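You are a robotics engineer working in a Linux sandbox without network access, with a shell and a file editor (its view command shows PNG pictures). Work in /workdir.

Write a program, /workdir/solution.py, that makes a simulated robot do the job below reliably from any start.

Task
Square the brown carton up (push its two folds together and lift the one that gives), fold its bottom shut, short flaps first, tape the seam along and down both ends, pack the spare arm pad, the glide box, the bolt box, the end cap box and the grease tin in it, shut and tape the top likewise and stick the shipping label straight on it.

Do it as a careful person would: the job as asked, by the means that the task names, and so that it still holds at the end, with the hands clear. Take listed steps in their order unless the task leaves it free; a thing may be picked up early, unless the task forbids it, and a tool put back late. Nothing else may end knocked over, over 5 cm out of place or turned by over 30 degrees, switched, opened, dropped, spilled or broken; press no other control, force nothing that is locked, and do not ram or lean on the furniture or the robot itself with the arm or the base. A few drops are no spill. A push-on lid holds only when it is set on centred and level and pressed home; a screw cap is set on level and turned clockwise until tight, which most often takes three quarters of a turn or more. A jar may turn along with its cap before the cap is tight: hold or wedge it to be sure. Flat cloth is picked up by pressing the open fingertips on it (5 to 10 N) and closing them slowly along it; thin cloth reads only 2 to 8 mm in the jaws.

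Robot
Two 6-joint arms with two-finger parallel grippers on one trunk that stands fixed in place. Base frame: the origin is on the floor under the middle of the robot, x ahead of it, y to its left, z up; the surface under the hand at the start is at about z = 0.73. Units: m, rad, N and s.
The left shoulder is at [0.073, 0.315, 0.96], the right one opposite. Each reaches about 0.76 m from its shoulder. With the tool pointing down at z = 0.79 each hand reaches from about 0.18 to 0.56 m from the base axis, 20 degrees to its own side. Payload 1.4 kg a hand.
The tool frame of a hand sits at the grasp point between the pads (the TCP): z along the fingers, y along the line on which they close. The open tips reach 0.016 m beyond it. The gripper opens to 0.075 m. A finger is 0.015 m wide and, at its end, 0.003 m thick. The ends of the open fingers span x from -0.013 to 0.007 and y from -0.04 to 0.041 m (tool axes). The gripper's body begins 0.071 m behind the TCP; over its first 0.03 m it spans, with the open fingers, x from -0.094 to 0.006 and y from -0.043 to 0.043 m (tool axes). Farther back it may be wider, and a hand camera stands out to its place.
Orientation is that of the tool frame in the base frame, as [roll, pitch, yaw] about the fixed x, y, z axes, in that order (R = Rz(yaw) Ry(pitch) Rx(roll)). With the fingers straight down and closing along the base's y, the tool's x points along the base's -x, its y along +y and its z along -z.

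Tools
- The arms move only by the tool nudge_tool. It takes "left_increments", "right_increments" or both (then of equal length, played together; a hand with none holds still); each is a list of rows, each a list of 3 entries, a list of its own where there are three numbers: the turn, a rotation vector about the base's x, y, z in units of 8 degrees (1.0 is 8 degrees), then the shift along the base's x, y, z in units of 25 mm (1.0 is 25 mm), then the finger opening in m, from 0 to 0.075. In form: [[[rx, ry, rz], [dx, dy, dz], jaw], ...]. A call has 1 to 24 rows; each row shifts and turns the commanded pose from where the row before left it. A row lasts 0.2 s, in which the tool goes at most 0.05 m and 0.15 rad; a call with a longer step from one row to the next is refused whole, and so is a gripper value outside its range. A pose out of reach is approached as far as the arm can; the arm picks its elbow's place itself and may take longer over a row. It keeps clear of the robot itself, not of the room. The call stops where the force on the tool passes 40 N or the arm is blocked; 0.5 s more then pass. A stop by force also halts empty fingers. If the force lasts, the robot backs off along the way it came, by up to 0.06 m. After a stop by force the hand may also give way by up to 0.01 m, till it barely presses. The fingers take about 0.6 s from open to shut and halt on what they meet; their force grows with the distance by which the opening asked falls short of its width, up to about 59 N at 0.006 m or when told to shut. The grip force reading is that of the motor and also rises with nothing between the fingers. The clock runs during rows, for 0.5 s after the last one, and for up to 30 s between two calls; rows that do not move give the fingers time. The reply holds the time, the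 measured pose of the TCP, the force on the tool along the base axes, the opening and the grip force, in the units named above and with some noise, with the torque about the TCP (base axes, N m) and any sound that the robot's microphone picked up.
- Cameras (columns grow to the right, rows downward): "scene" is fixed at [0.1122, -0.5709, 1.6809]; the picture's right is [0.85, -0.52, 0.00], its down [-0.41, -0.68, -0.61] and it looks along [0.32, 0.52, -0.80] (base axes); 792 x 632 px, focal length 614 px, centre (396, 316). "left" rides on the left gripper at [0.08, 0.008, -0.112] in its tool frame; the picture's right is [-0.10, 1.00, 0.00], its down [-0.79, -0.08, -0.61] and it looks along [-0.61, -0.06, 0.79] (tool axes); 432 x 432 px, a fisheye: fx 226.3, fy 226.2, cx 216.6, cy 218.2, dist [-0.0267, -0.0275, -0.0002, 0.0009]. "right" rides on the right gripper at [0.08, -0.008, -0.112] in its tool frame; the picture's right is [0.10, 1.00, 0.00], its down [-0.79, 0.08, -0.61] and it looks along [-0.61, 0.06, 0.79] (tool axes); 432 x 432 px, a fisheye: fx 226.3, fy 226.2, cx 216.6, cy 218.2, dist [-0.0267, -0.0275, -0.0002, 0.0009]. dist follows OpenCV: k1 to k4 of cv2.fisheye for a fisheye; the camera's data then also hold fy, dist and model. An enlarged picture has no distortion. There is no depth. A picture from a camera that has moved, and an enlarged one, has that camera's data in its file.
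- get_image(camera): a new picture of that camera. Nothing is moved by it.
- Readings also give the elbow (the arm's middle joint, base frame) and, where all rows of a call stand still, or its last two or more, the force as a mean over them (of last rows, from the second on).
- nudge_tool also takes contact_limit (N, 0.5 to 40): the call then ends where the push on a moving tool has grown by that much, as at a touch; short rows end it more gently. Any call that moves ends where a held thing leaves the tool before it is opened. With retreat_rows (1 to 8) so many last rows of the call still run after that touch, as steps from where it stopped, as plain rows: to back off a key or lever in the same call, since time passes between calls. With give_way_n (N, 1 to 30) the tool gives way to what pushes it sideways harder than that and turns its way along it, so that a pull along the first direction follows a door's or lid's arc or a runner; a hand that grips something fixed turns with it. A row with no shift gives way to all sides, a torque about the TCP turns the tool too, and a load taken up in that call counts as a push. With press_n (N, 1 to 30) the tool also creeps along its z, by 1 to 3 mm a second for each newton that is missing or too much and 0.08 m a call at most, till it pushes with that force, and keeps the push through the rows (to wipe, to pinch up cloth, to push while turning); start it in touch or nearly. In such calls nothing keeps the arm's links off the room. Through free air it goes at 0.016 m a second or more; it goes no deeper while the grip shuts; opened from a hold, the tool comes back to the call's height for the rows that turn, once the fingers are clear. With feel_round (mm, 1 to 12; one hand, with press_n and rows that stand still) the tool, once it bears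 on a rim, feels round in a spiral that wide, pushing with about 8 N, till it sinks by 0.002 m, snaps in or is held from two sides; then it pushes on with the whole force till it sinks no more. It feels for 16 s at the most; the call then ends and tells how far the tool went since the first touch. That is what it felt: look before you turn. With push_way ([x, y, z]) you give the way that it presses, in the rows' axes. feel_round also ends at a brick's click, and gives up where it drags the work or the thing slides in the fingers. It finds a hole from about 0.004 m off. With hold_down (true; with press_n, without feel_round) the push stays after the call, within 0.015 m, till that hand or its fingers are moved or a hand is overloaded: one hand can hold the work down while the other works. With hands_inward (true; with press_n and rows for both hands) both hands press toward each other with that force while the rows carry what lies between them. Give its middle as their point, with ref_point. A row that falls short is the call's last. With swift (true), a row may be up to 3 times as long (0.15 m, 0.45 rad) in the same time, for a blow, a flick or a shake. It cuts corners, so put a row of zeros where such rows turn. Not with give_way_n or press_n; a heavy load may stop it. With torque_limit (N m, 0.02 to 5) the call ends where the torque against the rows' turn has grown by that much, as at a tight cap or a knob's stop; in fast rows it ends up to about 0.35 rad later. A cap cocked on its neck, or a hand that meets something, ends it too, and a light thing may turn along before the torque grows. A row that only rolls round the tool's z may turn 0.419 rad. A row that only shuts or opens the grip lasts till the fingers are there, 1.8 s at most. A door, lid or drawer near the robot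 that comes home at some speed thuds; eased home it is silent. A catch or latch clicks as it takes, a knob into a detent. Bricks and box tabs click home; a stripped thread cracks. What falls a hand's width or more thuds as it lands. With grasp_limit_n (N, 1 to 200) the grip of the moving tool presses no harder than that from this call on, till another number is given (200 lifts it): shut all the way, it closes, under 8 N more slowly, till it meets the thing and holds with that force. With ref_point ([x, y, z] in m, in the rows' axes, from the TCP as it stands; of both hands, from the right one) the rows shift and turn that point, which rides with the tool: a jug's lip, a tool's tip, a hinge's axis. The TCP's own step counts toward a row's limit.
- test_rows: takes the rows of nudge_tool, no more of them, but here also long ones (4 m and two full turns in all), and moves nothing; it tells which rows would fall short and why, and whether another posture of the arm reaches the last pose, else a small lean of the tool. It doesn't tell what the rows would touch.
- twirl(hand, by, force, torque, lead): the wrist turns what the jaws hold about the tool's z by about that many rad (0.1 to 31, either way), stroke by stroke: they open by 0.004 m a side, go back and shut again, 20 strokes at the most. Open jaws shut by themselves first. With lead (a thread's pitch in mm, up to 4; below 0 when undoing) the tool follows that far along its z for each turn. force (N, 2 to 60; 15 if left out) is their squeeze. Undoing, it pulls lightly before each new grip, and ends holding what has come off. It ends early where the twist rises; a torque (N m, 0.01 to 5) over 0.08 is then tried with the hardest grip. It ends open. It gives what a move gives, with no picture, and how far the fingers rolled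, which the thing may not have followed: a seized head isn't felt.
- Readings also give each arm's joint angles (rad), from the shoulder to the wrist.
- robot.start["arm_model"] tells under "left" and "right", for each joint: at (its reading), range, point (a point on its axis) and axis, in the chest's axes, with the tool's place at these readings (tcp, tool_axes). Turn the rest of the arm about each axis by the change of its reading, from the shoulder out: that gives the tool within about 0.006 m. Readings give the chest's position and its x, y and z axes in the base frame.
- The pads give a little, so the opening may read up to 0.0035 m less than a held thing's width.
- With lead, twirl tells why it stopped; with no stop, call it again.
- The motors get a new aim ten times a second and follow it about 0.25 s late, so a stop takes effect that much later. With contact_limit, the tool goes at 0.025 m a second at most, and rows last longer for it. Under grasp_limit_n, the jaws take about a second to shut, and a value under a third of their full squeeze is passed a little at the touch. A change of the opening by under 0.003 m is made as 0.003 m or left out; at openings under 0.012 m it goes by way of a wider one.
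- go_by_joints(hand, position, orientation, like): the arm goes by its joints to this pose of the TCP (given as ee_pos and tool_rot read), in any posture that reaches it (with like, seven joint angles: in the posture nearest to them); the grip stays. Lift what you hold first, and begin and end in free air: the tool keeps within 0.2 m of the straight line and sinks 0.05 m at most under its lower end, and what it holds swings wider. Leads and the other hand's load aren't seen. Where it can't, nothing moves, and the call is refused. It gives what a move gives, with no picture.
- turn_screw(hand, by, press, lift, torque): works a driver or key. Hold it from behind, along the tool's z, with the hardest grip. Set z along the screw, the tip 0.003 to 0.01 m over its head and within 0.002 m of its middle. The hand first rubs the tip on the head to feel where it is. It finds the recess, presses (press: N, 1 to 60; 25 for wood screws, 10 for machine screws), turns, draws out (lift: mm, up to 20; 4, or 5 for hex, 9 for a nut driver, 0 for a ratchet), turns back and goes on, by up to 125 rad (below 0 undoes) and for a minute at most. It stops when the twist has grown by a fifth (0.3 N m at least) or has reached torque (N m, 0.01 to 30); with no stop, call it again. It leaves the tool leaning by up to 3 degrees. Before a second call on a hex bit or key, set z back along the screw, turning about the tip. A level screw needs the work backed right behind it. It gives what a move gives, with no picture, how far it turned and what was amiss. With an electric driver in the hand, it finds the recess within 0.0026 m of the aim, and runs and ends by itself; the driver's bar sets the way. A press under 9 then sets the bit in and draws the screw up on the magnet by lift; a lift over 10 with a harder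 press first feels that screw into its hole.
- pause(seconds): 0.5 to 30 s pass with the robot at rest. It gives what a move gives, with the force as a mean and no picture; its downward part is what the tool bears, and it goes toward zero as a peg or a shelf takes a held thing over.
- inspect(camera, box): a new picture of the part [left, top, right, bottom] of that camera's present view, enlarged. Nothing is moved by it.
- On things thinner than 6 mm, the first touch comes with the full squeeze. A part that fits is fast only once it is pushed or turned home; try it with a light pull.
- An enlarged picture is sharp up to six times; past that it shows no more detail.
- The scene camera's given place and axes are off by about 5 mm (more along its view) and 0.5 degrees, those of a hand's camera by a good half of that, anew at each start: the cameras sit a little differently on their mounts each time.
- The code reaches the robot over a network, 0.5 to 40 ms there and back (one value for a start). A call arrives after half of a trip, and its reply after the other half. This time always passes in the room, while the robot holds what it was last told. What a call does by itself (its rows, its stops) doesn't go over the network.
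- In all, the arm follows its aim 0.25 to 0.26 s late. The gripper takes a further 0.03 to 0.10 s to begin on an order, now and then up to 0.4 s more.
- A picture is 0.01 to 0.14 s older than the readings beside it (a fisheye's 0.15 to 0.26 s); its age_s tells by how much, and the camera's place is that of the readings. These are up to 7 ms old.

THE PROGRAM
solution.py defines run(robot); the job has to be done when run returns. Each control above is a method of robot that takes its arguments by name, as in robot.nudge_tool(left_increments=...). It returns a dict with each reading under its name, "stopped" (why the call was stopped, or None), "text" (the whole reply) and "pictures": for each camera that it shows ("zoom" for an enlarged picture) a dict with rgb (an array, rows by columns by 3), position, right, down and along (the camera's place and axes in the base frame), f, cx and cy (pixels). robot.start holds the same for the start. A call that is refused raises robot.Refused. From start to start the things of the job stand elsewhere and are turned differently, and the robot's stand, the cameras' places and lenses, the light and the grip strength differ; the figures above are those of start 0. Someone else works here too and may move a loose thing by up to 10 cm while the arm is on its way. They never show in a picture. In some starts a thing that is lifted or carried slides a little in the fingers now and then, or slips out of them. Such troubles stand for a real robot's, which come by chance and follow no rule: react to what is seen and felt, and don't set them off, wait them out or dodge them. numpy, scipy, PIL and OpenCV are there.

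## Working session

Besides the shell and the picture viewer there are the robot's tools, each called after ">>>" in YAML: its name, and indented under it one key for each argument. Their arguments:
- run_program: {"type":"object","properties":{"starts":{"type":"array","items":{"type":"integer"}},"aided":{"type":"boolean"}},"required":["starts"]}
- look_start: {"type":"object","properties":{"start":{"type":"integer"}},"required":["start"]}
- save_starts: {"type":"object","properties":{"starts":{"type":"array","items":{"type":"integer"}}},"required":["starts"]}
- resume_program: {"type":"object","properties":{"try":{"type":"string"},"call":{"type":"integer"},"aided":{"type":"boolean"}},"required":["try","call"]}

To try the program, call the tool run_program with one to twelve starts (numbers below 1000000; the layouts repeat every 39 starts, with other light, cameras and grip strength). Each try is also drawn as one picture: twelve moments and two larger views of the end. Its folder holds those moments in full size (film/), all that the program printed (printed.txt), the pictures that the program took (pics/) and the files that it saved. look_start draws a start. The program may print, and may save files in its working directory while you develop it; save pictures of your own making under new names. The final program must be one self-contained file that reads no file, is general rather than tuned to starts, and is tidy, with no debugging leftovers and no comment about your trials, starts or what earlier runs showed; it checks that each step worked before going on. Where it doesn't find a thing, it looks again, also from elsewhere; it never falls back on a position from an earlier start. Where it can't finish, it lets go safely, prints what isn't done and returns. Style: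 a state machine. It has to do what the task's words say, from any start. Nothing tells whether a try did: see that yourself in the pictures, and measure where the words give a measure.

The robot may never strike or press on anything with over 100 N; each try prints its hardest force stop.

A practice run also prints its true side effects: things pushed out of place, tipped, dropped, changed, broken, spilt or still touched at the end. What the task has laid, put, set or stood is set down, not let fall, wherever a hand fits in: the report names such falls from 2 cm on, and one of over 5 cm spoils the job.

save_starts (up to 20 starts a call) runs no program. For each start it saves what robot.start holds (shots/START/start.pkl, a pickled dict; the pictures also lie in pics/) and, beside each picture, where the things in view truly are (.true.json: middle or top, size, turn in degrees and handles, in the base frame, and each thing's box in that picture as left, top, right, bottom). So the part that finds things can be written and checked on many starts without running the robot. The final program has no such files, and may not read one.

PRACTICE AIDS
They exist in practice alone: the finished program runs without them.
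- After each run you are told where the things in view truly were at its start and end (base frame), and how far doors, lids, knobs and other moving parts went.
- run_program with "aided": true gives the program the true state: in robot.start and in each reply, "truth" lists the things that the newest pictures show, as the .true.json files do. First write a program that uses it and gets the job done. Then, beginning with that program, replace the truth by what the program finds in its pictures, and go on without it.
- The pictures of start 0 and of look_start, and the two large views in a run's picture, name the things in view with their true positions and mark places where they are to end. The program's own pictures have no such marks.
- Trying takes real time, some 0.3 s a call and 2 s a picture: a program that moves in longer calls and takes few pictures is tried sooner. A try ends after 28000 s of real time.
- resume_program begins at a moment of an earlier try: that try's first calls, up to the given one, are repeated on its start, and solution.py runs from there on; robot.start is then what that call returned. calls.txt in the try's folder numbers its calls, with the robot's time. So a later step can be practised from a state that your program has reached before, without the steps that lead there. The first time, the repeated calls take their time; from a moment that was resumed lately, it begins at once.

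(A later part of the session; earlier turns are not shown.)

```bash
cd /workdir && wc -l src/* && grep -n "DOWN" src/*.py | head -20 && grep -n "def " src/job.py
```

```text
   324 src/arms.py
    57 src/body.py
   267 src/eyes.py
   121 src/geometry.py
     6 src/head.py
   992 src/job.py
   122 src/poses.py
   118 src/shapes.py
   262 src/vision.py
  2269 total
src/job.py:402:                      pushes=dict(left=-(3 + DOWN * force) * Z - force * across, right=force * across))
31:def packing_grips(name):
41:    def __init__(self, robot):
47:    def unpacked(self):
50:    def end(self):
53:    def travel(self, goals, jaws=None):
63:    def park(self, *hands):
66:    def is_tube(self):
70:    def carton_views(self, *hands):
73:    def look_at_carton(self, *hands, **unsure):
76:    def go_to_carton(self, goals, jaws, **unsure):
84:    def look_at(self, name, *hands, sure=True):
87:    def look_at_board(self, guess):
101:    def expect(self, **changes):
105:    def corridor(self, x):
115:    def before_leaflet(self, places, right):
120:    def flat_place(self):
125:    def tube_place(self, place):
131:    def station(self):
137:    def gun_rest(self):
146:    def hover(self, hand, name, grips):
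165:    def take(self, hand, name, grips):
186:    def put(self, hand, pose, wider):
199:    def move_gun(self, pose, grips=(CARRYING_GRIP, TAPING_GRIP)):
213:    def haul(self, spots, start, goal, press):
217:        def lags():
233:    def drag(self, hands, spots, start, goal, weight):
244:    def move_board(self, goal):
249:        def room(spot):
252:        def tip(hand, place, height):
268:    def clasp(self, height, goal, goal_height):
272:        def tips(hand, place, height, out=0.0, spin=0, swing=None):
285:    def inward(self, force):
290:    def unclasp(self):
295:    def slide(self, goal, slack=1):
309:    def survey(self):
335:    def turn_gun(self):
340:    def centre(self):
345:        def tips(hand, place, height, lean=None):
361:    def at_fold(self, hand, place, y, z):
367:    def touch_down(self, place, spots):
376:    def squeeze(self):
382:        def at(hand):
398:        def press(force, openings, step=0.008):
426:    def square_up(self):
431:        def held(place, opening, out=0.0):
470:    def stand_up(self):
475:        def ready(hand, back):
485:        def hold(hand, angle, lift, slope=None):
488:        def carry(stages):
511:    def bend(self, short, at, centre, strokes):
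528:    def look_at_flaps(self, unsure):
538:    def fold_short(self):
543:        def at(hand, angle, reach, *off):
566:    def fold_long(self):
571:        def at(hand, angle, reach, *off):
588:    def tape(self):
598:        def aim(y, z, pitch):
601:        def look():
610:        def roll(stations, push=(0, 0), hold=None):
674:    def lay_gun(self):
682:    def turn_over(self):
712:    def is_upright(self):
725:    def fetch_board(self):
734:        def ease(pull, others=()):
737:        def room(place):
748:    def pack(self):
754:        def spot():
758:        def over(pose, *heights):
781:    def count_load(self, more):
790:    def return_board(self):
798:    def turn_carton(self):
805:    def return_gun(self):
811:    def draw_label(self):
817:        def at(back, up):
836:    def lay_label(self):
840:        def spot():
843:        def at(back, up):
846:        def tip(aside, up):
876:    def press_label(self):
880:        def tips(along, height):
896:    def let_go(self):
917:    def search(self, name):
929:    def recover(self):
949:    def take_stock(self):
963:    def give_up(self):
976:def run(robot):
```

```bash
cd /workdir && sed -n 1,135p src/job.py
```

```text
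# ---------------------------------------------------------------- the job

LEANS = range(4, 60, 2)
PIVOT, RETRIES = 0.036, 4
SHUT = dict(left=0, right=0)
# For each thing that is picked up: its width between the jaws (a box may have fallen on its side), its weight and
# the squeeze that it bears.
HANDLING = {'gun': ((0.022,), 4.3, 200), 'spare arm pad': ((0.05,), 2.0, 20), 'glide box': ((0.05, 0.038), 2.4, 12),
            'bolt box': ((0.04, 0.03), 1.0, 12), 'end cap box': ((0.04, 0.034), 2.0, 12), 'grease tin': ((0.052,), 1.0, 12)}
# The load goes in as two stacks in the middle, out of the flaps' way. For each thing: its place in the carton, and
# the hand's lean and offset on it with which both the wrist and the camera clear the short flaps.
PACKING = {'spare arm pad': ((0.034, -0.02, 0.0), 14, 0.006), 'glide box': ((-0.034, -0.007, 0.0), 7, 0.01),
           'bolt box': ((0.034, -0.003, 0.024), 0, 0.006), 'end cap box': ((-0.034, -0.002, 0.038), 7, 0.011),
           'grease tin': ((0.034, -0.002, 0.054), 0, 0.002)}
STEPS = (('square the carton up', 'fold the bottom shut', 'tape the bottom') + tuple(f'pack the {name}' for name in ITEMS)
         + ('put the order board back', 'fold the top shut', 'tape the top', 'put the tape gun back', 'stick the label on'))
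# The strokes that fold two opposite flaps, the left hand's and the right hand's. For each: the flap's angle,
# how far from its crease it is pushed, and how hard. Each hand braces the carton against the other.
SHORT_STROKES = np.array([[key, key] for key in ((0, 0.068, 0), (18, 0.067, 3), (45, 0.064, 3.3), (75, 0.061, 3.3),
                                                 (110, 0.058, 3), (140, 0.056, 2.5))])
LONG_STROKES = np.array([[(0, 0.075, 0), (0, 0.05, 0)], [(16, 0.075, 5.2), (10, 0.05, 5)], [(34, 0.074, 5.4), (10, 0.05, 4.5)],
                         [(24, 0.074, 2), (4, 0.05, 2)], [(24, 0.05, 2), (4, 0.075, 1.5)], [(30, 0.05, 6), (16, 0.075, 5.2)],
                         [(30, 0.05, 5), (50, 0.072, 5.5)], [(20, 0.052, 1), (36, 0.072, 1.5)], [(20, 0.077, 1), (36, 0.074, 1.5)],
                         [(32, 0.075, 5.4), (48, 0.073, 5.2)], [(50, 0.072, 5.6), (52, 0.07, 5.6)],
                         [(70, 0.068, 5.8), (70, 0.067, 5.8)], [(90, 0.066, 6), (90, 0.066, 6)]])
KEPT_BEND = 0.61


def packing_grips(name):
    """The ways to hold a thing across its width."""
    (body,), (_, lean, offset) = SHAPES[name], PACKING[name]
    grip = tool((offset, 0, 2 * body.half[2] + 0.002), (np.tan(lean * DEG), 0, -1), -X)
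    return [turn(a * DEG * Z) @ grip for a in range(0, 360, 45 if body.disc else 180)]


class Job:
    """The states of the job: each does one step, checks it and names the next."""

    def __init__(self, robot):
        self.arms = Arms(robot)
        self.eyes = Eyes(robot, self.arms)
        self.home, self.done, self.tries, self.failed = {}, set(), Counter(), None
        self.bent, self.stuck = np.zeros((2, 2)), set()

    def unpacked(self):
        return [name for name in ITEMS if name not in self.eyes.load]

    def end(self):
        return 'top' if self.eyes.carton.stance == ON_BOTTOM else 'bottom'

    def travel(self, goals, jaws=None):
        """Moves through free air, keeping high beyond the order board, where other things lie."""
        held = [self.arms[hand].held.name for hand in HANDS if self.arms[hand].held]
        beyond = box(shift(0.6, self.eyes.things.get('order board', shift(Y))[1, 3] + 0.45, TABLE), (0.8, 0.4, 0.26), GREY)
        obstacles = self.eyes.parts(*held) + self.eyes.leaflet + [beyond]
        if not self.arms.travel(goals, obstacles, jaws):
            self.arms.travel({hand: park(hand) for hand in HANDS}, obstacles)
            if not self.arms.travel(goals, obstacles, jaws):
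                raise Trouble('no free way for the arms')

    def park(self, *hands):
        self.travel({hand: park(hand) for hand in hands})

    def is_tube(self):
        """Whether the carton stands with no end shut, so that it can still go out of square."""
        return self.eyes.carton.stance == ON_FLAPS and 'fold the bottom shut' not in self.done

    def carton_views(self, *hands):
        return self.eyes.overlook(self.eyes.carton.middle()[:3, 3], 0.3) + self.eyes.look(*hands)

    def look_at_carton(self, *hands, **unsure):
        return self.eyes.find_carton(self.carton_views(*hands), **{'opening': 0.1 * self.is_tube(), **unsure})

    def go_to_carton(self, goals, jaws, **unsure):
        """Takes the hands to the carton, and finds it from there, where it should still be."""
        before = self.eyes.carton.place
        self.travel(goals, jaws)
        if pieces_between(before, self.look_at_carton(*HANDS, **unsure).place, 0.025, 0.2) > 1:
            raise Trouble('the carton has been moved')
        return self.eyes.carton

    def look_at(self, name, *hands, sure=True):
        return self.eyes.find(name, self.eyes.overlook(self.eyes.things[name][:3, 3], 0.25) + self.eyes.look(*hands), sure)

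    def look_at_board(self, guess):
        """Finds the order board near a guess, and what lies on it, which should have gone along."""
        eyes, things = self.eyes, self.eyes.things
        views = eyes.overlook(guess[:3, 3], 0.25) + eyes.look('left')
        riders = {name: inv(things['order board']) @ things[name] for name in self.unpacked() if eyes.on_board('order board', things[name])}
        things.update({name: guess @ pose for name, pose in riders.items()}, **{'order board': guess})
        board = eyes.find('order board', views, sure=False)
        things['order board'] = board = level(*board[:2, 3], heading(board))
        things.update({name: board @ pose for name, pose in riders.items()})
        for name in riders:
            with suppress(Trouble):
                eyes.find(name, views)
        return board

    def expect(self, **changes):
        """Notes what a move should have made of the carton, for the next look to start from."""
        self.eyes.carton = self.eyes.carton._replace(**changes)

    def corridor(self, x):
        """The place midway between the two boards at x, turned along them."""
        lines = []
        for name, side in (('order board', 1), ('packing board', -1)):
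            board = self.eyes.things[name]
            slope = np.tan(heading(board))
            across = SHAPES[name][0].half[1] * np.hypot(1, slope)
            lines.append((board[1, 3] + slope * (x - board[0, 3]) - side * across, np.arctan(slope)))
        return level(x, *np.mean(lines, 0))

    def before_leaflet(self, places, right):
        """The first of the places at which the lying carton, with its right end so far out, is clear of the leaflet."""
        edge = chain((CREASES[0] + FLAP, right, 0.005), (CREASES[0] + FLAP, LEFT_FOLD, 0.005), 0, 40)
        return max(places, key=lambda place: min(clearance(moved(place, edge), self.eyes.leaflet), 0.007))

    def flat_place(self):
        """Where the carton is opened: between the boards, and as far off as suits the arms and the leaflet allows."""
        ways = [(x, 0) for x in np.linspace(0.548, 0.504, 12)] + [(0.504 + 0.002 * a, -a) for a in range(3, 19, 3)] + [(0.495, 0)]
        return self.before_leaflet([self.corridor(x) @ turn(a * DEG * Z) @ shift(0, WIDTH / 2 - 0.004, 0) for x, a in ways], RIGHT_FOLD)

    def tube_place(self, place):
        """Where the opened carton is stood up from: before the station, and with room for the hands at its near end."""
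        place = place @ shift(0, np.clip(self.station()[1, 3] - place[1, 3], -0.16, 0), 0)
        return self.before_leaflet([shift(x * X) @ place @ turn(a * DEG * Z) for x in np.linspace(max(0.53 - place[0, 3], 0), 0, 10)
                                    for a in (0, 3, 6)], -LEFT_FOLD)

    def station(self):
        """Where the carton stands while it is shut and taped: there both hands get at its flaps and its seam."""
        x, aside = (0.42, 0) if self.unpacked() else (0.46, -0.04)
        y = np.clip(self.corridor(0.45)[1, 3] + aside, -0.05, 0.04)
        return level(x, y, (54 + 130 * y) * DEG)
```

```bash
cd /workdir && sed -n 305,512p src/job.py
```

```text
            self.look_at_carton(*HANDS, flaps=0.05)
        if pieces_between(self.eyes.carton.place, goal, 0.025, 0.17) > 1:
            raise Trouble("the carton doesn't slide to its place")

    def survey(self):
        """Finds everything, and learns from the same pictures how arms and cameras stray."""
        arms, eyes = self.arms, self.eyes
        self.park(*HANDS)
        views = eyes.look(*CAMERAS)
        eyes.first_look(views)
        eyes.calibrate(views, (14, 10, 7, 5, 3))
        eyes.find_small_things(views)
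        middle = eyes.carton.middle()[:3, 3]
        for view in SURVEY:
            self.travel({h: arms[h].eased(lambda more: survey_pose(h, middle, view, more), range(0, 50, 5)) for h in HANDS})
            views += eyes.look(*HANDS)
        self.travel({hand: park(hand) for hand in HANDS}, SHUT)
        for hand in HANDS:
            eyes.sight_fingertips(hand, views)
        for pose in (eyes.carton.middle(), eyes.things['order board'], eyes.things['packing board']):
            views += eyes.overlook(pose[:3, 3], 0.25)
        eyes.calibrate(views, (10, 7, 5, 3))
        eyes.find_small_things(views[:3] + views[-5:])
        met = eyes.calibrate(views, (4, 3, 2, 1.5, 1.3))
        note('survey', met=met, views=views)  # dev
        if met < WELL_MET:
            raise Trouble("the pictures don't agree")
        eyes.find_leaflet(views[:3] + views[-5:], views)
        return 'turn_gun'

    def turn_gun(self):
        """Turns the gun on its board, out of the carton's way and to where it can be taken for taping."""
        self.move_gun(self.gun_rest())
        return 'centre'

    def centre(self):
        """Drags the flat carton to the middle between the boards, where there is room at both folds."""
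        arms, goal = self.arms, self.flat_place()
        spots = dict(left=(-0.02, 0.07, 0.01), right=(-0.02, -0.13, 0.014))

        def tips(hand, place, height, lean=None):
            return slanted(hand, place, spots[hand] + height * Z, lean or leans[hand], 10)

        place = self.look_at_carton(*HANDS).place
        for _ in range(3):
            if pieces_between(place, goal, 0.015, 0.1) == 1:
                break
            leans = {h: arms[h].easiest(lambda lean: [tips(h, p, 0.04, lean) for p in (place, goal)], LEANS) for h in HANDS}
            place = self.go_to_carton({h: tips(h, place, 0.04) for h in HANDS}, SHUT).place
            self.drag(HANDS, tips, place, shift(0.005 * X) @ goal, 1)
            self.expect(place=goal)
            place = self.look_at_carton(*HANDS).place
        if pieces_between(place, goal, 0.025, 0.17) > 1:
            raise Trouble("the carton isn't between the boards")
        return 'squeeze'

    def at_fold(self, hand, place, y, z):
        """Shut fingertips beside the lying carton, toed in so that one corner of them meets its fold."""
        tilt, toe = dict(left=(24, 8), right=(16, -4))[hand]
        toed = place @ shift(-0.025, y, 0) @ turn(toe * DEG * Z)
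        return self.arms[hand].eased(lambda lean: slanted(hand, toed, z * Z, lean, tilt), LEANS)

    def touch_down(self, place, spots):
        """Sets fingertips on the table beside the carton's folds, and tells where they are from its place."""
        arms = self.arms
        arms.move({h: self.at_fold(h, place, y, 0.02) for h, y in spots.items()})
        arms.settle(*spots)
        arms.move({h: self.at_fold(h, place, y, -0.002) for h, y in spots.items()}, 0.008)
        arms.stay(2, pushes={h: -3 * Z for h in spots})
        return {h: apply(inv(place), arms.tip(h)) for h in spots}

    def squeeze(self):
        """Pushes the folds together till the carton gives, and lifts the right one."""
        arms, spots = self.arms, dict(left=LEFT_FOLD + 0.008, right=RIGHT_FOLD - 0.01)
        place = self.go_to_carton({h: self.at_fold(h, self.eyes.carton.place, spots[h], 0.035) for h in HANDS}, SHUT).place
        floor = self.touch_down(place, spots)['right'][2]

        def at(hand):
            return apply(inv(place), arms.tip(hand))

        # Only a push on the lower edge of the upper layer opens the carton: any higher or lower just tilts it.
        aim = floor + 0.015
        for _ in range(5):
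            arms.move(dict(right=[self.at_fold('right', place, RIGHT_FOLD - out, aim) for out in (0.013, 0.008)]), 0.005,
                      pushes=dict(right=0 * Z))
            arms.move(dict(right=self.at_fold('right', place, RIGHT_FOLD + 0.009, aim)), 0.005)
            too_high = at('right')[2] - floor - 0.0106
            note('clamp', left=at('left') * 1000, right=at('right') * 1000, floor=floor * 1000, over=(at('right')[2] - floor) * 1000, span=(at('left') - at('right'))[1] * 1000)  # dev
            if abs(too_high) < 0.0013:
                break
            aim -= 0.8 * too_high
        stop, grip, across = at('left'), at('right'), place[:3, 1]

        def press(force, openings, step=0.008):
            """Lifts the right fold under a push, and tells how much nearer the hands are than that push explains."""
            rights = [self.at_fold('right', place, *(grip + right_fold(a) + 0.00033 * force * Y)[1:]) for a in openings]
            arms.move(dict(left=self.at_fold('left', place, stop[1] - 0.00033 * force, stop[2] - 0.003), right=rights), step,
                      pushes=dict(left=-(3 + DOWN * force) * Z - force * across, right=force * across))
            return np.linalg.norm(stop - grip) - np.linalg.norm(at('left') - at('right')) - 0.0008 * force

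        most = 20 + 3 * self.tries['squeeze']
        for force, opening in [(4, 2), (7, 3), (7, 11)] + [(force, 11) for force in np.linspace(10, most, most // 3 - 2)]:
            nearer = press(force, [opening])
            peek('f%d nearer %.1f left %s right %s' % (force, nearer * 1000, fmt(at('left') * 1000), fmt(at('right') * 1000)))  # dev
            if nearer > 0.012:
                raise Trouble('a fingertip slipped off its fold')
        for force, opening in ((12, 16), (10, 22), (7, 35)):
            nearer = press(force, [opening])
        peek('gave nearer %.1f' % (nearer * 1000))  # dev
        if nearer > 0.009:
            press(4, (40, 45, 50), 0.012)
            press(2, range(55, 86, 5), 0.012)
            peek('upright')  # dev
        press(0, range(80 if nearer > 0.009 else 30, 10, -10), 0.025)
        arms.ease_off(*HANDS)
        arms.move(dict(left=raised(arms.pose('left'), 0.04), right=shift(0.04 * Z - 0.015 * across) @ arms.pose('right')))
        guesses = [self.eyes.carton._replace(opening=a * DEG) for a in (4, 20)]
        if self.look_at_carton(*HANDS, guesses=guesses, opening=0.1).opening < 10 * DEG:
            raise Trouble("the carton didn't give")
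        return 'square_up'

    def square_up(self):
        """Lifts the right fold till the carton is square, and on past that, so that it stays open."""
        arms, carton = self.arms, self.eyes.carton
        right, start = arms['right'], max(carton.opening / DEG - 5, 12)

        def held(place, opening, out=0.0):
            return right.eased(lambda lean: cradle(place, opening, lean, out), range(14, 60, 2))

        goals = dict(left=self.at_fold('left', carton.place, LEFT_FOLD + 0.008, 0.035), right=raised(held(carton.place, start, 0.02), 0.02))
        place = self.go_to_carton(goals, dict(left=0, right=CRADLE_JAW), opening=0.05).place
        stop = self.touch_down(place, dict(left=LEFT_FOLD + 0.008))['left']
        arms.move(dict(right=held(place, start, 0.02)), 0.015)
        arms.move(dict(right=held(place, start, -0.005)), 0.01)
        place, across = place @ shift(0, stop[1] - LEFT_FOLD - 0.006, 0), place[:3, 1]
        arms.play(dict(right=[held(place, a) for a in np.arange(start + 3, 62, 4)]), pushes=dict(right=3 * across))
        arms.play(dict(right=[held(place, a) for a in range(62, 91, 4)]), pushes=dict(right=1.5 * across - 2 * Z))
        peek('ninety')  # dev
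        arms.move(dict(left=self.at_fold('left', place, LEFT_FOLD + 0.006, 0.018), right=held(place, 90)), 0.008,
                  pushes=dict(left=0 * Z, right=1.5 * across - Z))
        place = self.tube_place(place)
        arms.move(dict(left=self.at_fold('left', place, LEFT_FOLD + 0.004, 0.018), right=held(place, 90)), 0.012,
                  pushes=dict(left=-2.5 * across, right=2 * across - Z))
        self.expect(place=place, opening=np.pi / 2)
        carton = self.look_at_carton(*HANDS, opening=0.15)
        if carton.opening < 70 * DEG:
            raise Trouble('the right fold slipped out of the hand')
        place = carton.place
        arms.play(dict(right=[held(place, a) for a in range(91, 96)]), pushes=dict(right=2 * across - 6 * Z))
        peek('shifted')  # dev
        arms.move(dict(left=self.at_fold('left', place, LEFT_FOLD + 0.06, 0.05)), pushes=dict(left=0 * Z))
        self.park('left')
        peek('alone')  # dev
        arms.play(dict(right=[held(place, a) for a in range(99, 115, 3)]), pushes=dict(right=across - 6 * Z))
        peek('114')  # dev
        arms.play(dict(right=[held(place, a) for a in range(116, 141, 4)]), pushes=dict(right=-2 * Z), rest=10)
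        peek('over')  # dev
        arms.play(dict(right=[raised(held(place, a), 0.006) for a in range(136, 110, -4)]), pushes=dict(right=0 * Z), rest=0)
        arms.move(dict(right=right.above(held(place, 111), 0.06)), 0.015)
        guesses = [self.eyes.carton._replace(opening=a * DEG) for a in (25, 50, 75, 100)]
        if not 60 * DEG < self.look_at_carton(*HANDS, guesses=guesses, opening=0.15).opening < 115 * DEG:
            raise Trouble("the carton doesn't stay square")
        self.done.add('square the carton up')
        return 'stand_up'

    def stand_up(self):
        """Takes the tube by its two short bottom flaps and stands it at the station, bottom up."""
        arms, carton, end = self.arms, self.eyes.carton, self.station()
        slopes = dict(left=26, right=26)

        def ready(hand, back):
            return raised(pinch(hand, carton.middle(), carton.opening, slopes[hand], -back), 0.04)

        backs = {h: arms[h].easiest(lambda back: ready(h, back), (0.018, 0.014, 0.01, 0.006), 0.07) for h in HANDS}
        carton = self.go_to_carton({h: ready(h, backs[h]) for h in HANDS}, dict(left=0.04, right=0.04), opening=0.1)
        for depth in (0.01 - min(backs.values()), PINCH_DEPTH):
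            arms.move({h: pinch(h, carton.middle(), carton.opening, slopes[h], depth) for h in HANDS}, 0.012)
            arms.settle(*HANDS)
        start = level(*carton.middle()[:2, 3], heading(carton.place))

        def hold(hand, angle, lift, slope=None):
            return pinch(hand, tipped(start, end, angle, lift), np.pi / 2, slopes[hand] if slope is None else slope)

        def carry(stages):
            arms.move({h: [hold(h, *stage) for stage in stages] for h in HANDS})
            say('carried')  # dev
            peek('carried')  # dev
            if min(map(arms.opening, HANDS)) < 0.001:
                raise Trouble('a flap slipped out of the jaws')

        arms.stay(5, jaws=SHUT, grasp_limit_n=20)
        say('pinch')  # dev
        carry([(a, 0.015) for a in range(4, 45, 4)] + [(48, 0.008), (50, 0)])
        for hand in HANDS:
            arms.stay(2, jaws={hand: 0.016})
            slopes[hand] = arms[hand].easiest(lambda s: [hold(hand, a, 0.01, s) for a in (50, 80, 90)],
                                              sorted(range(-40, 28, 4), key=lambda s: abs(s + 24)))
            arms.move({hand: hold(hand, 50, 0)})
            arms.stay(4, jaws={hand: 0})
        carry([(a, min(0.014, (a - 46) / 1000)) for a in range(54, 91, 4)] + [(90, 0.003)])
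        arms.stay(2, jaws=dict(left=0.03, right=0.03))
        arms.move({h: arms[h].above(arms[h].goal, 0.04) for h in HANDS})
        self.expect(place=end, stance=ON_FLAPS, opening=np.pi / 2)
        self.look_at_carton(*HANDS)
        return 'fold_short'

    def bend(self, short, at, centre, strokes):
        """Pushes the short or the long flaps through strokes, with fingertips at(hand, angle, reach), and feels them go."""
```

```bash
cd /workdir && cat src/shapes.py && sed -n 1,122p src/poses.py
```

```text
# ---------------------------------------------------------------- the things, as boxes and discs

TABLE, BOARD = 0.73, 0.012
LENGTH, WIDTH, CARD, FLAP, SLOT = 0.24, 0.17, 0.004, 0.086, 0.007
CREASES = (0.051, 0.047)
ROLLER, ROLLER_RADIUS = vec(0.1415, -0.0505, 0.002), 0.012
GREY, BROWN, WOOD, AMBER, RED, BLUE, GREEN, BLACK, WHITE = range(9)
LYING, ON_FLAPS, ON_BOTTOM = range(3)

Part = namedtuple('Part', 'pose half colour disc')


def box(pose, size, colour):
    return Part(pose, np.asarray(size, float) / 2, colour, False)


def disc(pose, diameter, height, colour):
    return Part(pose, vec(diameter, diameter, height) / 2, colour, True)


def placed(pose, parts):
    return [part._replace(pose=pose @ part.pose) for part in parts]


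def level(x, y, yaw, z=TABLE):
    return frame(rot(yaw * Z), (x, y, z))


def heading(pose):
    return np.arctan2(pose[1, 0], pose[0, 0])


def slid(pose, x):
    """A pose shifted by x[:2] on the table and turned by x[2] about its own upright."""
    return shift(x[0], x[1], 0) @ turn(x[2] * Z, pose[:3, 3]) @ pose


def within(base, size, pose):
    """Whether a pose lies over a rectangle of this size round a base."""
    return (np.abs(apply(inv(base), pose[:3, 3])[:2]) < np.divide(size, 2)).all()


# Each thing's frame lies under it, on what it stands on; the gun's lies in its middle, with x toward its nose.
SHAPES = {
    'order board': [box(shift(0, 0, BOARD / 2), (0.34, 0.2, BOARD), WOOD)],
    'packing board': [box(shift(0, 0, BOARD / 2), (0.34, 0.28, BOARD), WOOD)],
    'spare arm pad': [box(shift(0, 0, 0.012), (0.158, 0.047, 0.023), BLACK)],
    'glide box': [box(shift(0, 0, 0.019), (0.075, 0.05, 0.038), BLUE)],
    'bolt box': [box(shift(0, 0, 0.015), (0.06, 0.04, 0.03), RED)],
    'end cap box': [box(shift(0, 0, 0.017), (0.055, 0.04, 0.034), AMBER)],
    'grease tin': [disc(shift(0, 0, 0.015), 0.052, 0.03, GREEN)],
    'feeder': [box(shift(0, 0, 0.037), (0.106, 0.119, 0.074), BLACK)],
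    'label': [box(np.eye(4), (0.114, 0.076, 0.001), WHITE)],
    'gun': [disc(shift(0.036, 0.0095, 0.002), 0.107, 0.047, AMBER), disc(shift(0.036, 0.0095, 0.006), 0.072, 0.04, RED),
            box(shift(-0.089, -0.016, 0.001), (0.125, 0.02, 0.027), RED), disc(shift(ROLLER), 0.024, 0.047, AMBER),
            disc(shift(ROLLER + 0.001 * Z), 0.022, 0.05, BLACK),
            box(shift(0.1137, 0.0007, 0.002) @ turn(-49.6 * DEG * Z), (0.114, 0.001, 0.047), AMBER)],
}
GUN_HEIGHT, LABEL_ON_FEEDER = 0.029, shift(-0.031, 0, 0.075)
LABEL_AHEAD = [box(shift(0.019 * X), (0.076, 0.076, 0.001), WHITE)]
# The leaflet leans back from its lower edge. Its white is too like the table's grey, so it is found by its drawings.
LEAFLET = placed(turn(-60 * DEG * Y), [box(shift(0.15, 0, -0.002), (0.3, 0.42, 0.004), WHITE)])
DRAWINGS = placed(turn(-60 * DEG * Y), [disc(shift(up, y, 0), 0.064, 0.001, BROWN) for up, row in (
    (0.225, (0.152, 0.052, -0.05, -0.15)), (0.134, (0.152, 0.052, -0.05)), (0.047, (0.104, -0.099))) for y in row])


def wall_frames(opening):
    """The frames of the front, left, back and right wall: x along the tube, y along the wall, z inward.

    They are given from the tube's middle, with y toward the left wall and z toward the back wall."""
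    rise = WIDTH * vec(0, -np.cos(opening), np.sin(opening))
    corners = np.array([-LENGTH * Y - rise, LENGTH * Y - rise, LENGTH * Y + rise, -LENGTH * Y + rise]) / 2
    frames = []
    for a, b in zip(corners, np.roll(corners, -1, 0)):
        along = unit(b - a)
        inward = vec(0, -along[2], along[1])
        frames.append(frame(np.column_stack([X, along, inward]), (a + b) / 2 - inward * CARD / 2))
    return frames


class Carton(namedtuple('Carton', 'place stance opening flaps')):
    """The carton. Its place lies on the table, under the front wall when it lies and else under its middle, with y
    along the long walls. The flaps' angles are those of the end that faces the robot or faces up."""

    def middle(self):
        if self.stance == LYING:
            return self.place @ shift(0, 0, CARD / 2) @ inv(wall_frames(self.opening)[0])
        height = CREASES[0] + (FLAP if self.stance == ON_FLAPS else CARD / 2)
        return self.place @ shift(0, 0, height) @ turn(np.pi / 2 * Y)

    def centre(self):
        """The standing carton's middle, with z up."""
        return raised(self.place, self.middle()[2, 3] - TABLE)

    def parts(self):
        parts, far_end = [], np.pi / 2 if self.stance == ON_BOTTOM else 0.0
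        for i, wall in enumerate(wall_frames(self.opening)):
            span, crease = (LENGTH, WIDTH)[i % 2], CREASES[i % 2]
            parts.append(box(wall, (2 * crease, span, CARD), BROWN))
            for end, angle in ((-1, self.flaps[i]), (1, far_end)):
                hinge = wall @ shift(end * crease * X) @ turn(-end * angle * Y)
                parts.append(box(hinge @ shift(end * FLAP / 2 * X), (FLAP, span - SLOT, CARD), BROWN))
        return placed(self.middle(), parts)


def clearance(balls, parts):
    """The least gap between any of the balls and any of the parts."""
    if not parts:
        return 1.0
    poses, half = np.array([part.pose for part in parts]), np.array([part.half for part in parts])
    local = np.einsum('pji,pbj->pbi', poses[:, :3, :3], balls[:, :3] - poses[:, None, :3, 3])
    beyond = np.abs(local) - half[:, None]
    discs = np.array([part.disc for part in parts])
    beyond[discs, :, 0] = np.hypot(local[discs, :, 0], local[discs, :, 1]) - half[discs, :1]
    beyond[discs, :, 1] = -1
    return (np.linalg.norm(np.maximum(beyond, 0), axis=2) + np.minimum(beyond.max(2), 0) - balls[:, 3]).min()


# ---------------------------------------------------------------- where the hands go

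LEFT_FOLD, RIGHT_FOLD = LENGTH / 2, -LENGTH / 2 - WIDTH
LID, END, CRADLE_JAW, PINCH_DEPTH = CREASES[0] + CARD, LENGTH / 2 + CARD, 0.06, 0.018
PINCHED = CREASES[1] + FLAP - PINCH_DEPTH
CARRYING_GRIP = tool((-0.075, -0.015, -0.004), (np.tan(10 * DEG), 0, -1), -X)
TAPING_GRIP = tool((-0.075, -0.015, -0.004), (np.tan(12 * DEG), 0, -1), X)
GUN_BALLS = np.vstack([chain((-0.14, -0.015, 0), (-0.03, -0.015, 0), 0.019, 6),
                       chain(ROLLER - 0.016 * Z, ROLLER + 0.016 * Z, 0.014, 3), [[0.11, -0.025, 0, 0.028]],
                       [(0.036 + 0.03 * np.cos(a), 0.0095 + 0.03 * np.sin(a), 0, 0.028) for a in np.arange(8) * np.pi / 4]])
# Views for matching arms and cameras: the fingertips from the carton's middle, forward lean, inward tilt, roll.
SURVEY = (((-0.03, 0.17, 0.045), 10, 30, 0), ((0.0, 0.13, 0.12), 20, 40, 85), ((0.0, 0.26, 0.16), 10, -15, -70),
          ((-0.06, 0.14, 0.17), 55, 10, 20), ((-0.02, 0.33, 0.15), 10, 0, 10))


def slanted(hand, place, point, lean, tilt, camera=-X):
    """Fingertips at a point of a place, pointing down, ahead by lean and toward the other hand by tilt (degrees)."""
    return place @ poke(point, (np.tan(lean * DEG), -SIDE[hand] * np.tan(tilt * DEG), -1), camera)


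def park(hand):
    return slanted(hand, np.eye(4), (0.335, SIDE[hand] * 0.42, 0.985), 14, 6)


def survey_pose(hand, middle, view, more):
    (x, y, z), lean, tilt, roll = view
    pose = slanted(hand, level(np.clip(middle[0], 0.42, 0.44), middle[1], 0), (x, SIDE[hand] * y, z), lean + more, tilt)
    return pose @ turn(SIDE[hand] * roll * DEG * Z)


def right_fold(opening):
    """How far the right fold goes left and up as the lying carton opens (degrees)."""
    a = opening * DEG
    return WIDTH * vec(0, np.cos(FLAT) - np.cos(a), np.sin(a) - np.sin(FLAT)) - CARD * np.sin(a) * Y


def cradle(place, opening, lean, out=0.0):
    """The right hand's open jaws over the lying carton's upper right corner."""
    tilt = np.interp(opening, (40, 93, 111), (25, 32, 6))
    sin, cos = np.sin(tilt * DEG), np.cos(tilt * DEG)
    sunk = np.interp(opening, (60, 90, 93, 111), (CRADLE_JAW * sin * sin / cos, 0, 0, -0.009))
    corner = vec(0, RIGHT_FOLD, 0.014) + right_fold(opening)
    return slanted('right', place, corner + (0, CRADLE_JAW / 2 * cos + sunk - out, -CRADLE_JAW / 2 * sin), lean, tilt)


def pinch(hand, middle, opening, slope, depth=PINCH_DEPTH):
    """Jaws round the edge of a short flap of the open tube, sloping down to the front wall by so many degrees."""
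    wall = middle @ wall_frames(opening)[2 - SIDE[hand]]
    way = vec(np.cos(slope * DEG), -SIDE[hand] * np.sin(slope * DEG), 0)
    return wall @ poke((depth - CREASES[1] - FLAP, 0, 0), way, -SIDE[hand] * Y)


def tipped(start, end, angle, lift):
    """The tube's middle on its way from lying at start to standing at end, as it turns over its far flaps' edges."""
    first, a = apply(start, -PINCHED * X), angle * DEG
    spot = [np.interp(angle, (0, 50, 90), way) for way in zip(first, (0.375, end[1, 3]), end[:2, 3])]
    yaw = np.interp(angle, (0, 50, 90), (heading(start), 0, heading(end)))
    z = TABLE + (PINCHED + CREASES[0] + FLAP) * np.sin(a) + (WIDTH / 2 + CARD) * np.cos(a) + lift
    return level(spot[0], spot[1], yaw, z) @ turn(a * Y) @ shift(PINCHED * X)


def on_flap(angle, reach, half, crease, off):
    """How far from the standing carton's middle, and how high over it, fingertips are that touch a flap."""
    sin, cos = np.sin(angle * DEG), np.cos(angle * DEG)
    return half - reach * sin + off * cos, crease + reach * cos + off * sin


def flap_under(hand, centre, short, tip):
    """The angle of the flap under a hand's fingertips, and how far they are from its crease."""
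    point = apply(inv(centre), tip)
    inward, up = (WIDTH, LENGTH)[short] / 2 - SIDE[hand] * point[short], point[2] - CREASES[short]
    reach = np.hypot(inward, up)
    return (np.arctan2(inward, up) + np.arcsin(min(1, 0.007 / reach))) / DEG, reach


def on_short_flap(hand, centre, angle, reach, lean, off=0.007):
    """Fingertips on a short flap; as it goes down, the hand's camera swings outward, clear of the long flaps."""
    y, z = on_flap(angle, reach, LENGTH / 2, CREASES[1], off)
    tilts, roll = dict(left=((25, 25, 25, 24), 90), right=((10, 18, 25, 17), -75))[hand]
    swung = np.interp(angle, (45, 95), (0, 1))
    return slanted(hand, centre, (0.015 * (swung - 1), SIDE[hand] * y, z), lean, np.interp(angle, (0, 50, 90, 120), tilts),
                   rot(-swung * roll * DEG * Z) @ -X)


def on_long_flap(hand, centre, angle, reach, lean, off=0.007):
    """The left hand works the back flap and the right hand the front one."""
    x, z = on_flap(angle, reach, WIDTH / 2, CREASES[0], off)
    if hand == 'left':
        return slanted(hand, centre, (x, 0.06, z), lean, 45, Y)
    return slanted(hand, centre, (-x, 0.06, z), 35 + lean / 2, 30)


def on_both_flaps(centre, angle):
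    """The left hand's pose and opening for holding both long flaps down."""
    x, z = on_flap(angle, 0.064, WIDTH / 2, CREASES[0], 0.007)
    return slanted('left', centre, (0, 0.06, z), 0, 45, Y), min(0.075, 2 * x - 0.003)


def brace(centre, height):
    """The left fingertips on the shut carton, beside the gun's way."""
    return slanted('left', centre, (0.06, 0.08, LID + height), -35, 55, Y)


def rolling(centre, y, z, pitch):
    """The gun with its roller at a point over the seam, trailing its nose, which points down by so many degrees."""
    return centre @ shift(0, y, z) @ turn(-np.pi / 2 * Z) @ turn(pitch * DEG * Y) @ turn(np.pi / 2 * X) @ shift(-ROLLER)


def on_long_wall(hand, place, opening, height, swing, out=0.0):
    """Shut fingertips against the middle of a long wall of the standing carton, swung along it by so many degrees."""
    side, sin, cos = SIDE[hand], np.sin(50 * DEG), np.cos(50 * DEG)
    way = vec(-side * cos, -side * sin * np.sin(swing * DEG), -sin * np.cos(swing * DEG))
    point = side * (WIDTH / 2 * vec(np.sin(opening), -np.cos(opening), 0) + (0.009 + out) * X) + height * Z
    pose = place @ poke(point, way, -place[0, :3])
    return pose @ turn(dict(left=20, right=60)[hand] * DEG * Z)


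def on_label(label, back, up, slope):
    """Jaws round the label's near end, which they bend up by so many degrees, and drawn back and up with it."""
    return label @ shift(-0.019 - back, 0, up) @ turn(slope * DEG * Y) @ poke(-0.02 * X, (1, 0.14, 0), Y)
```

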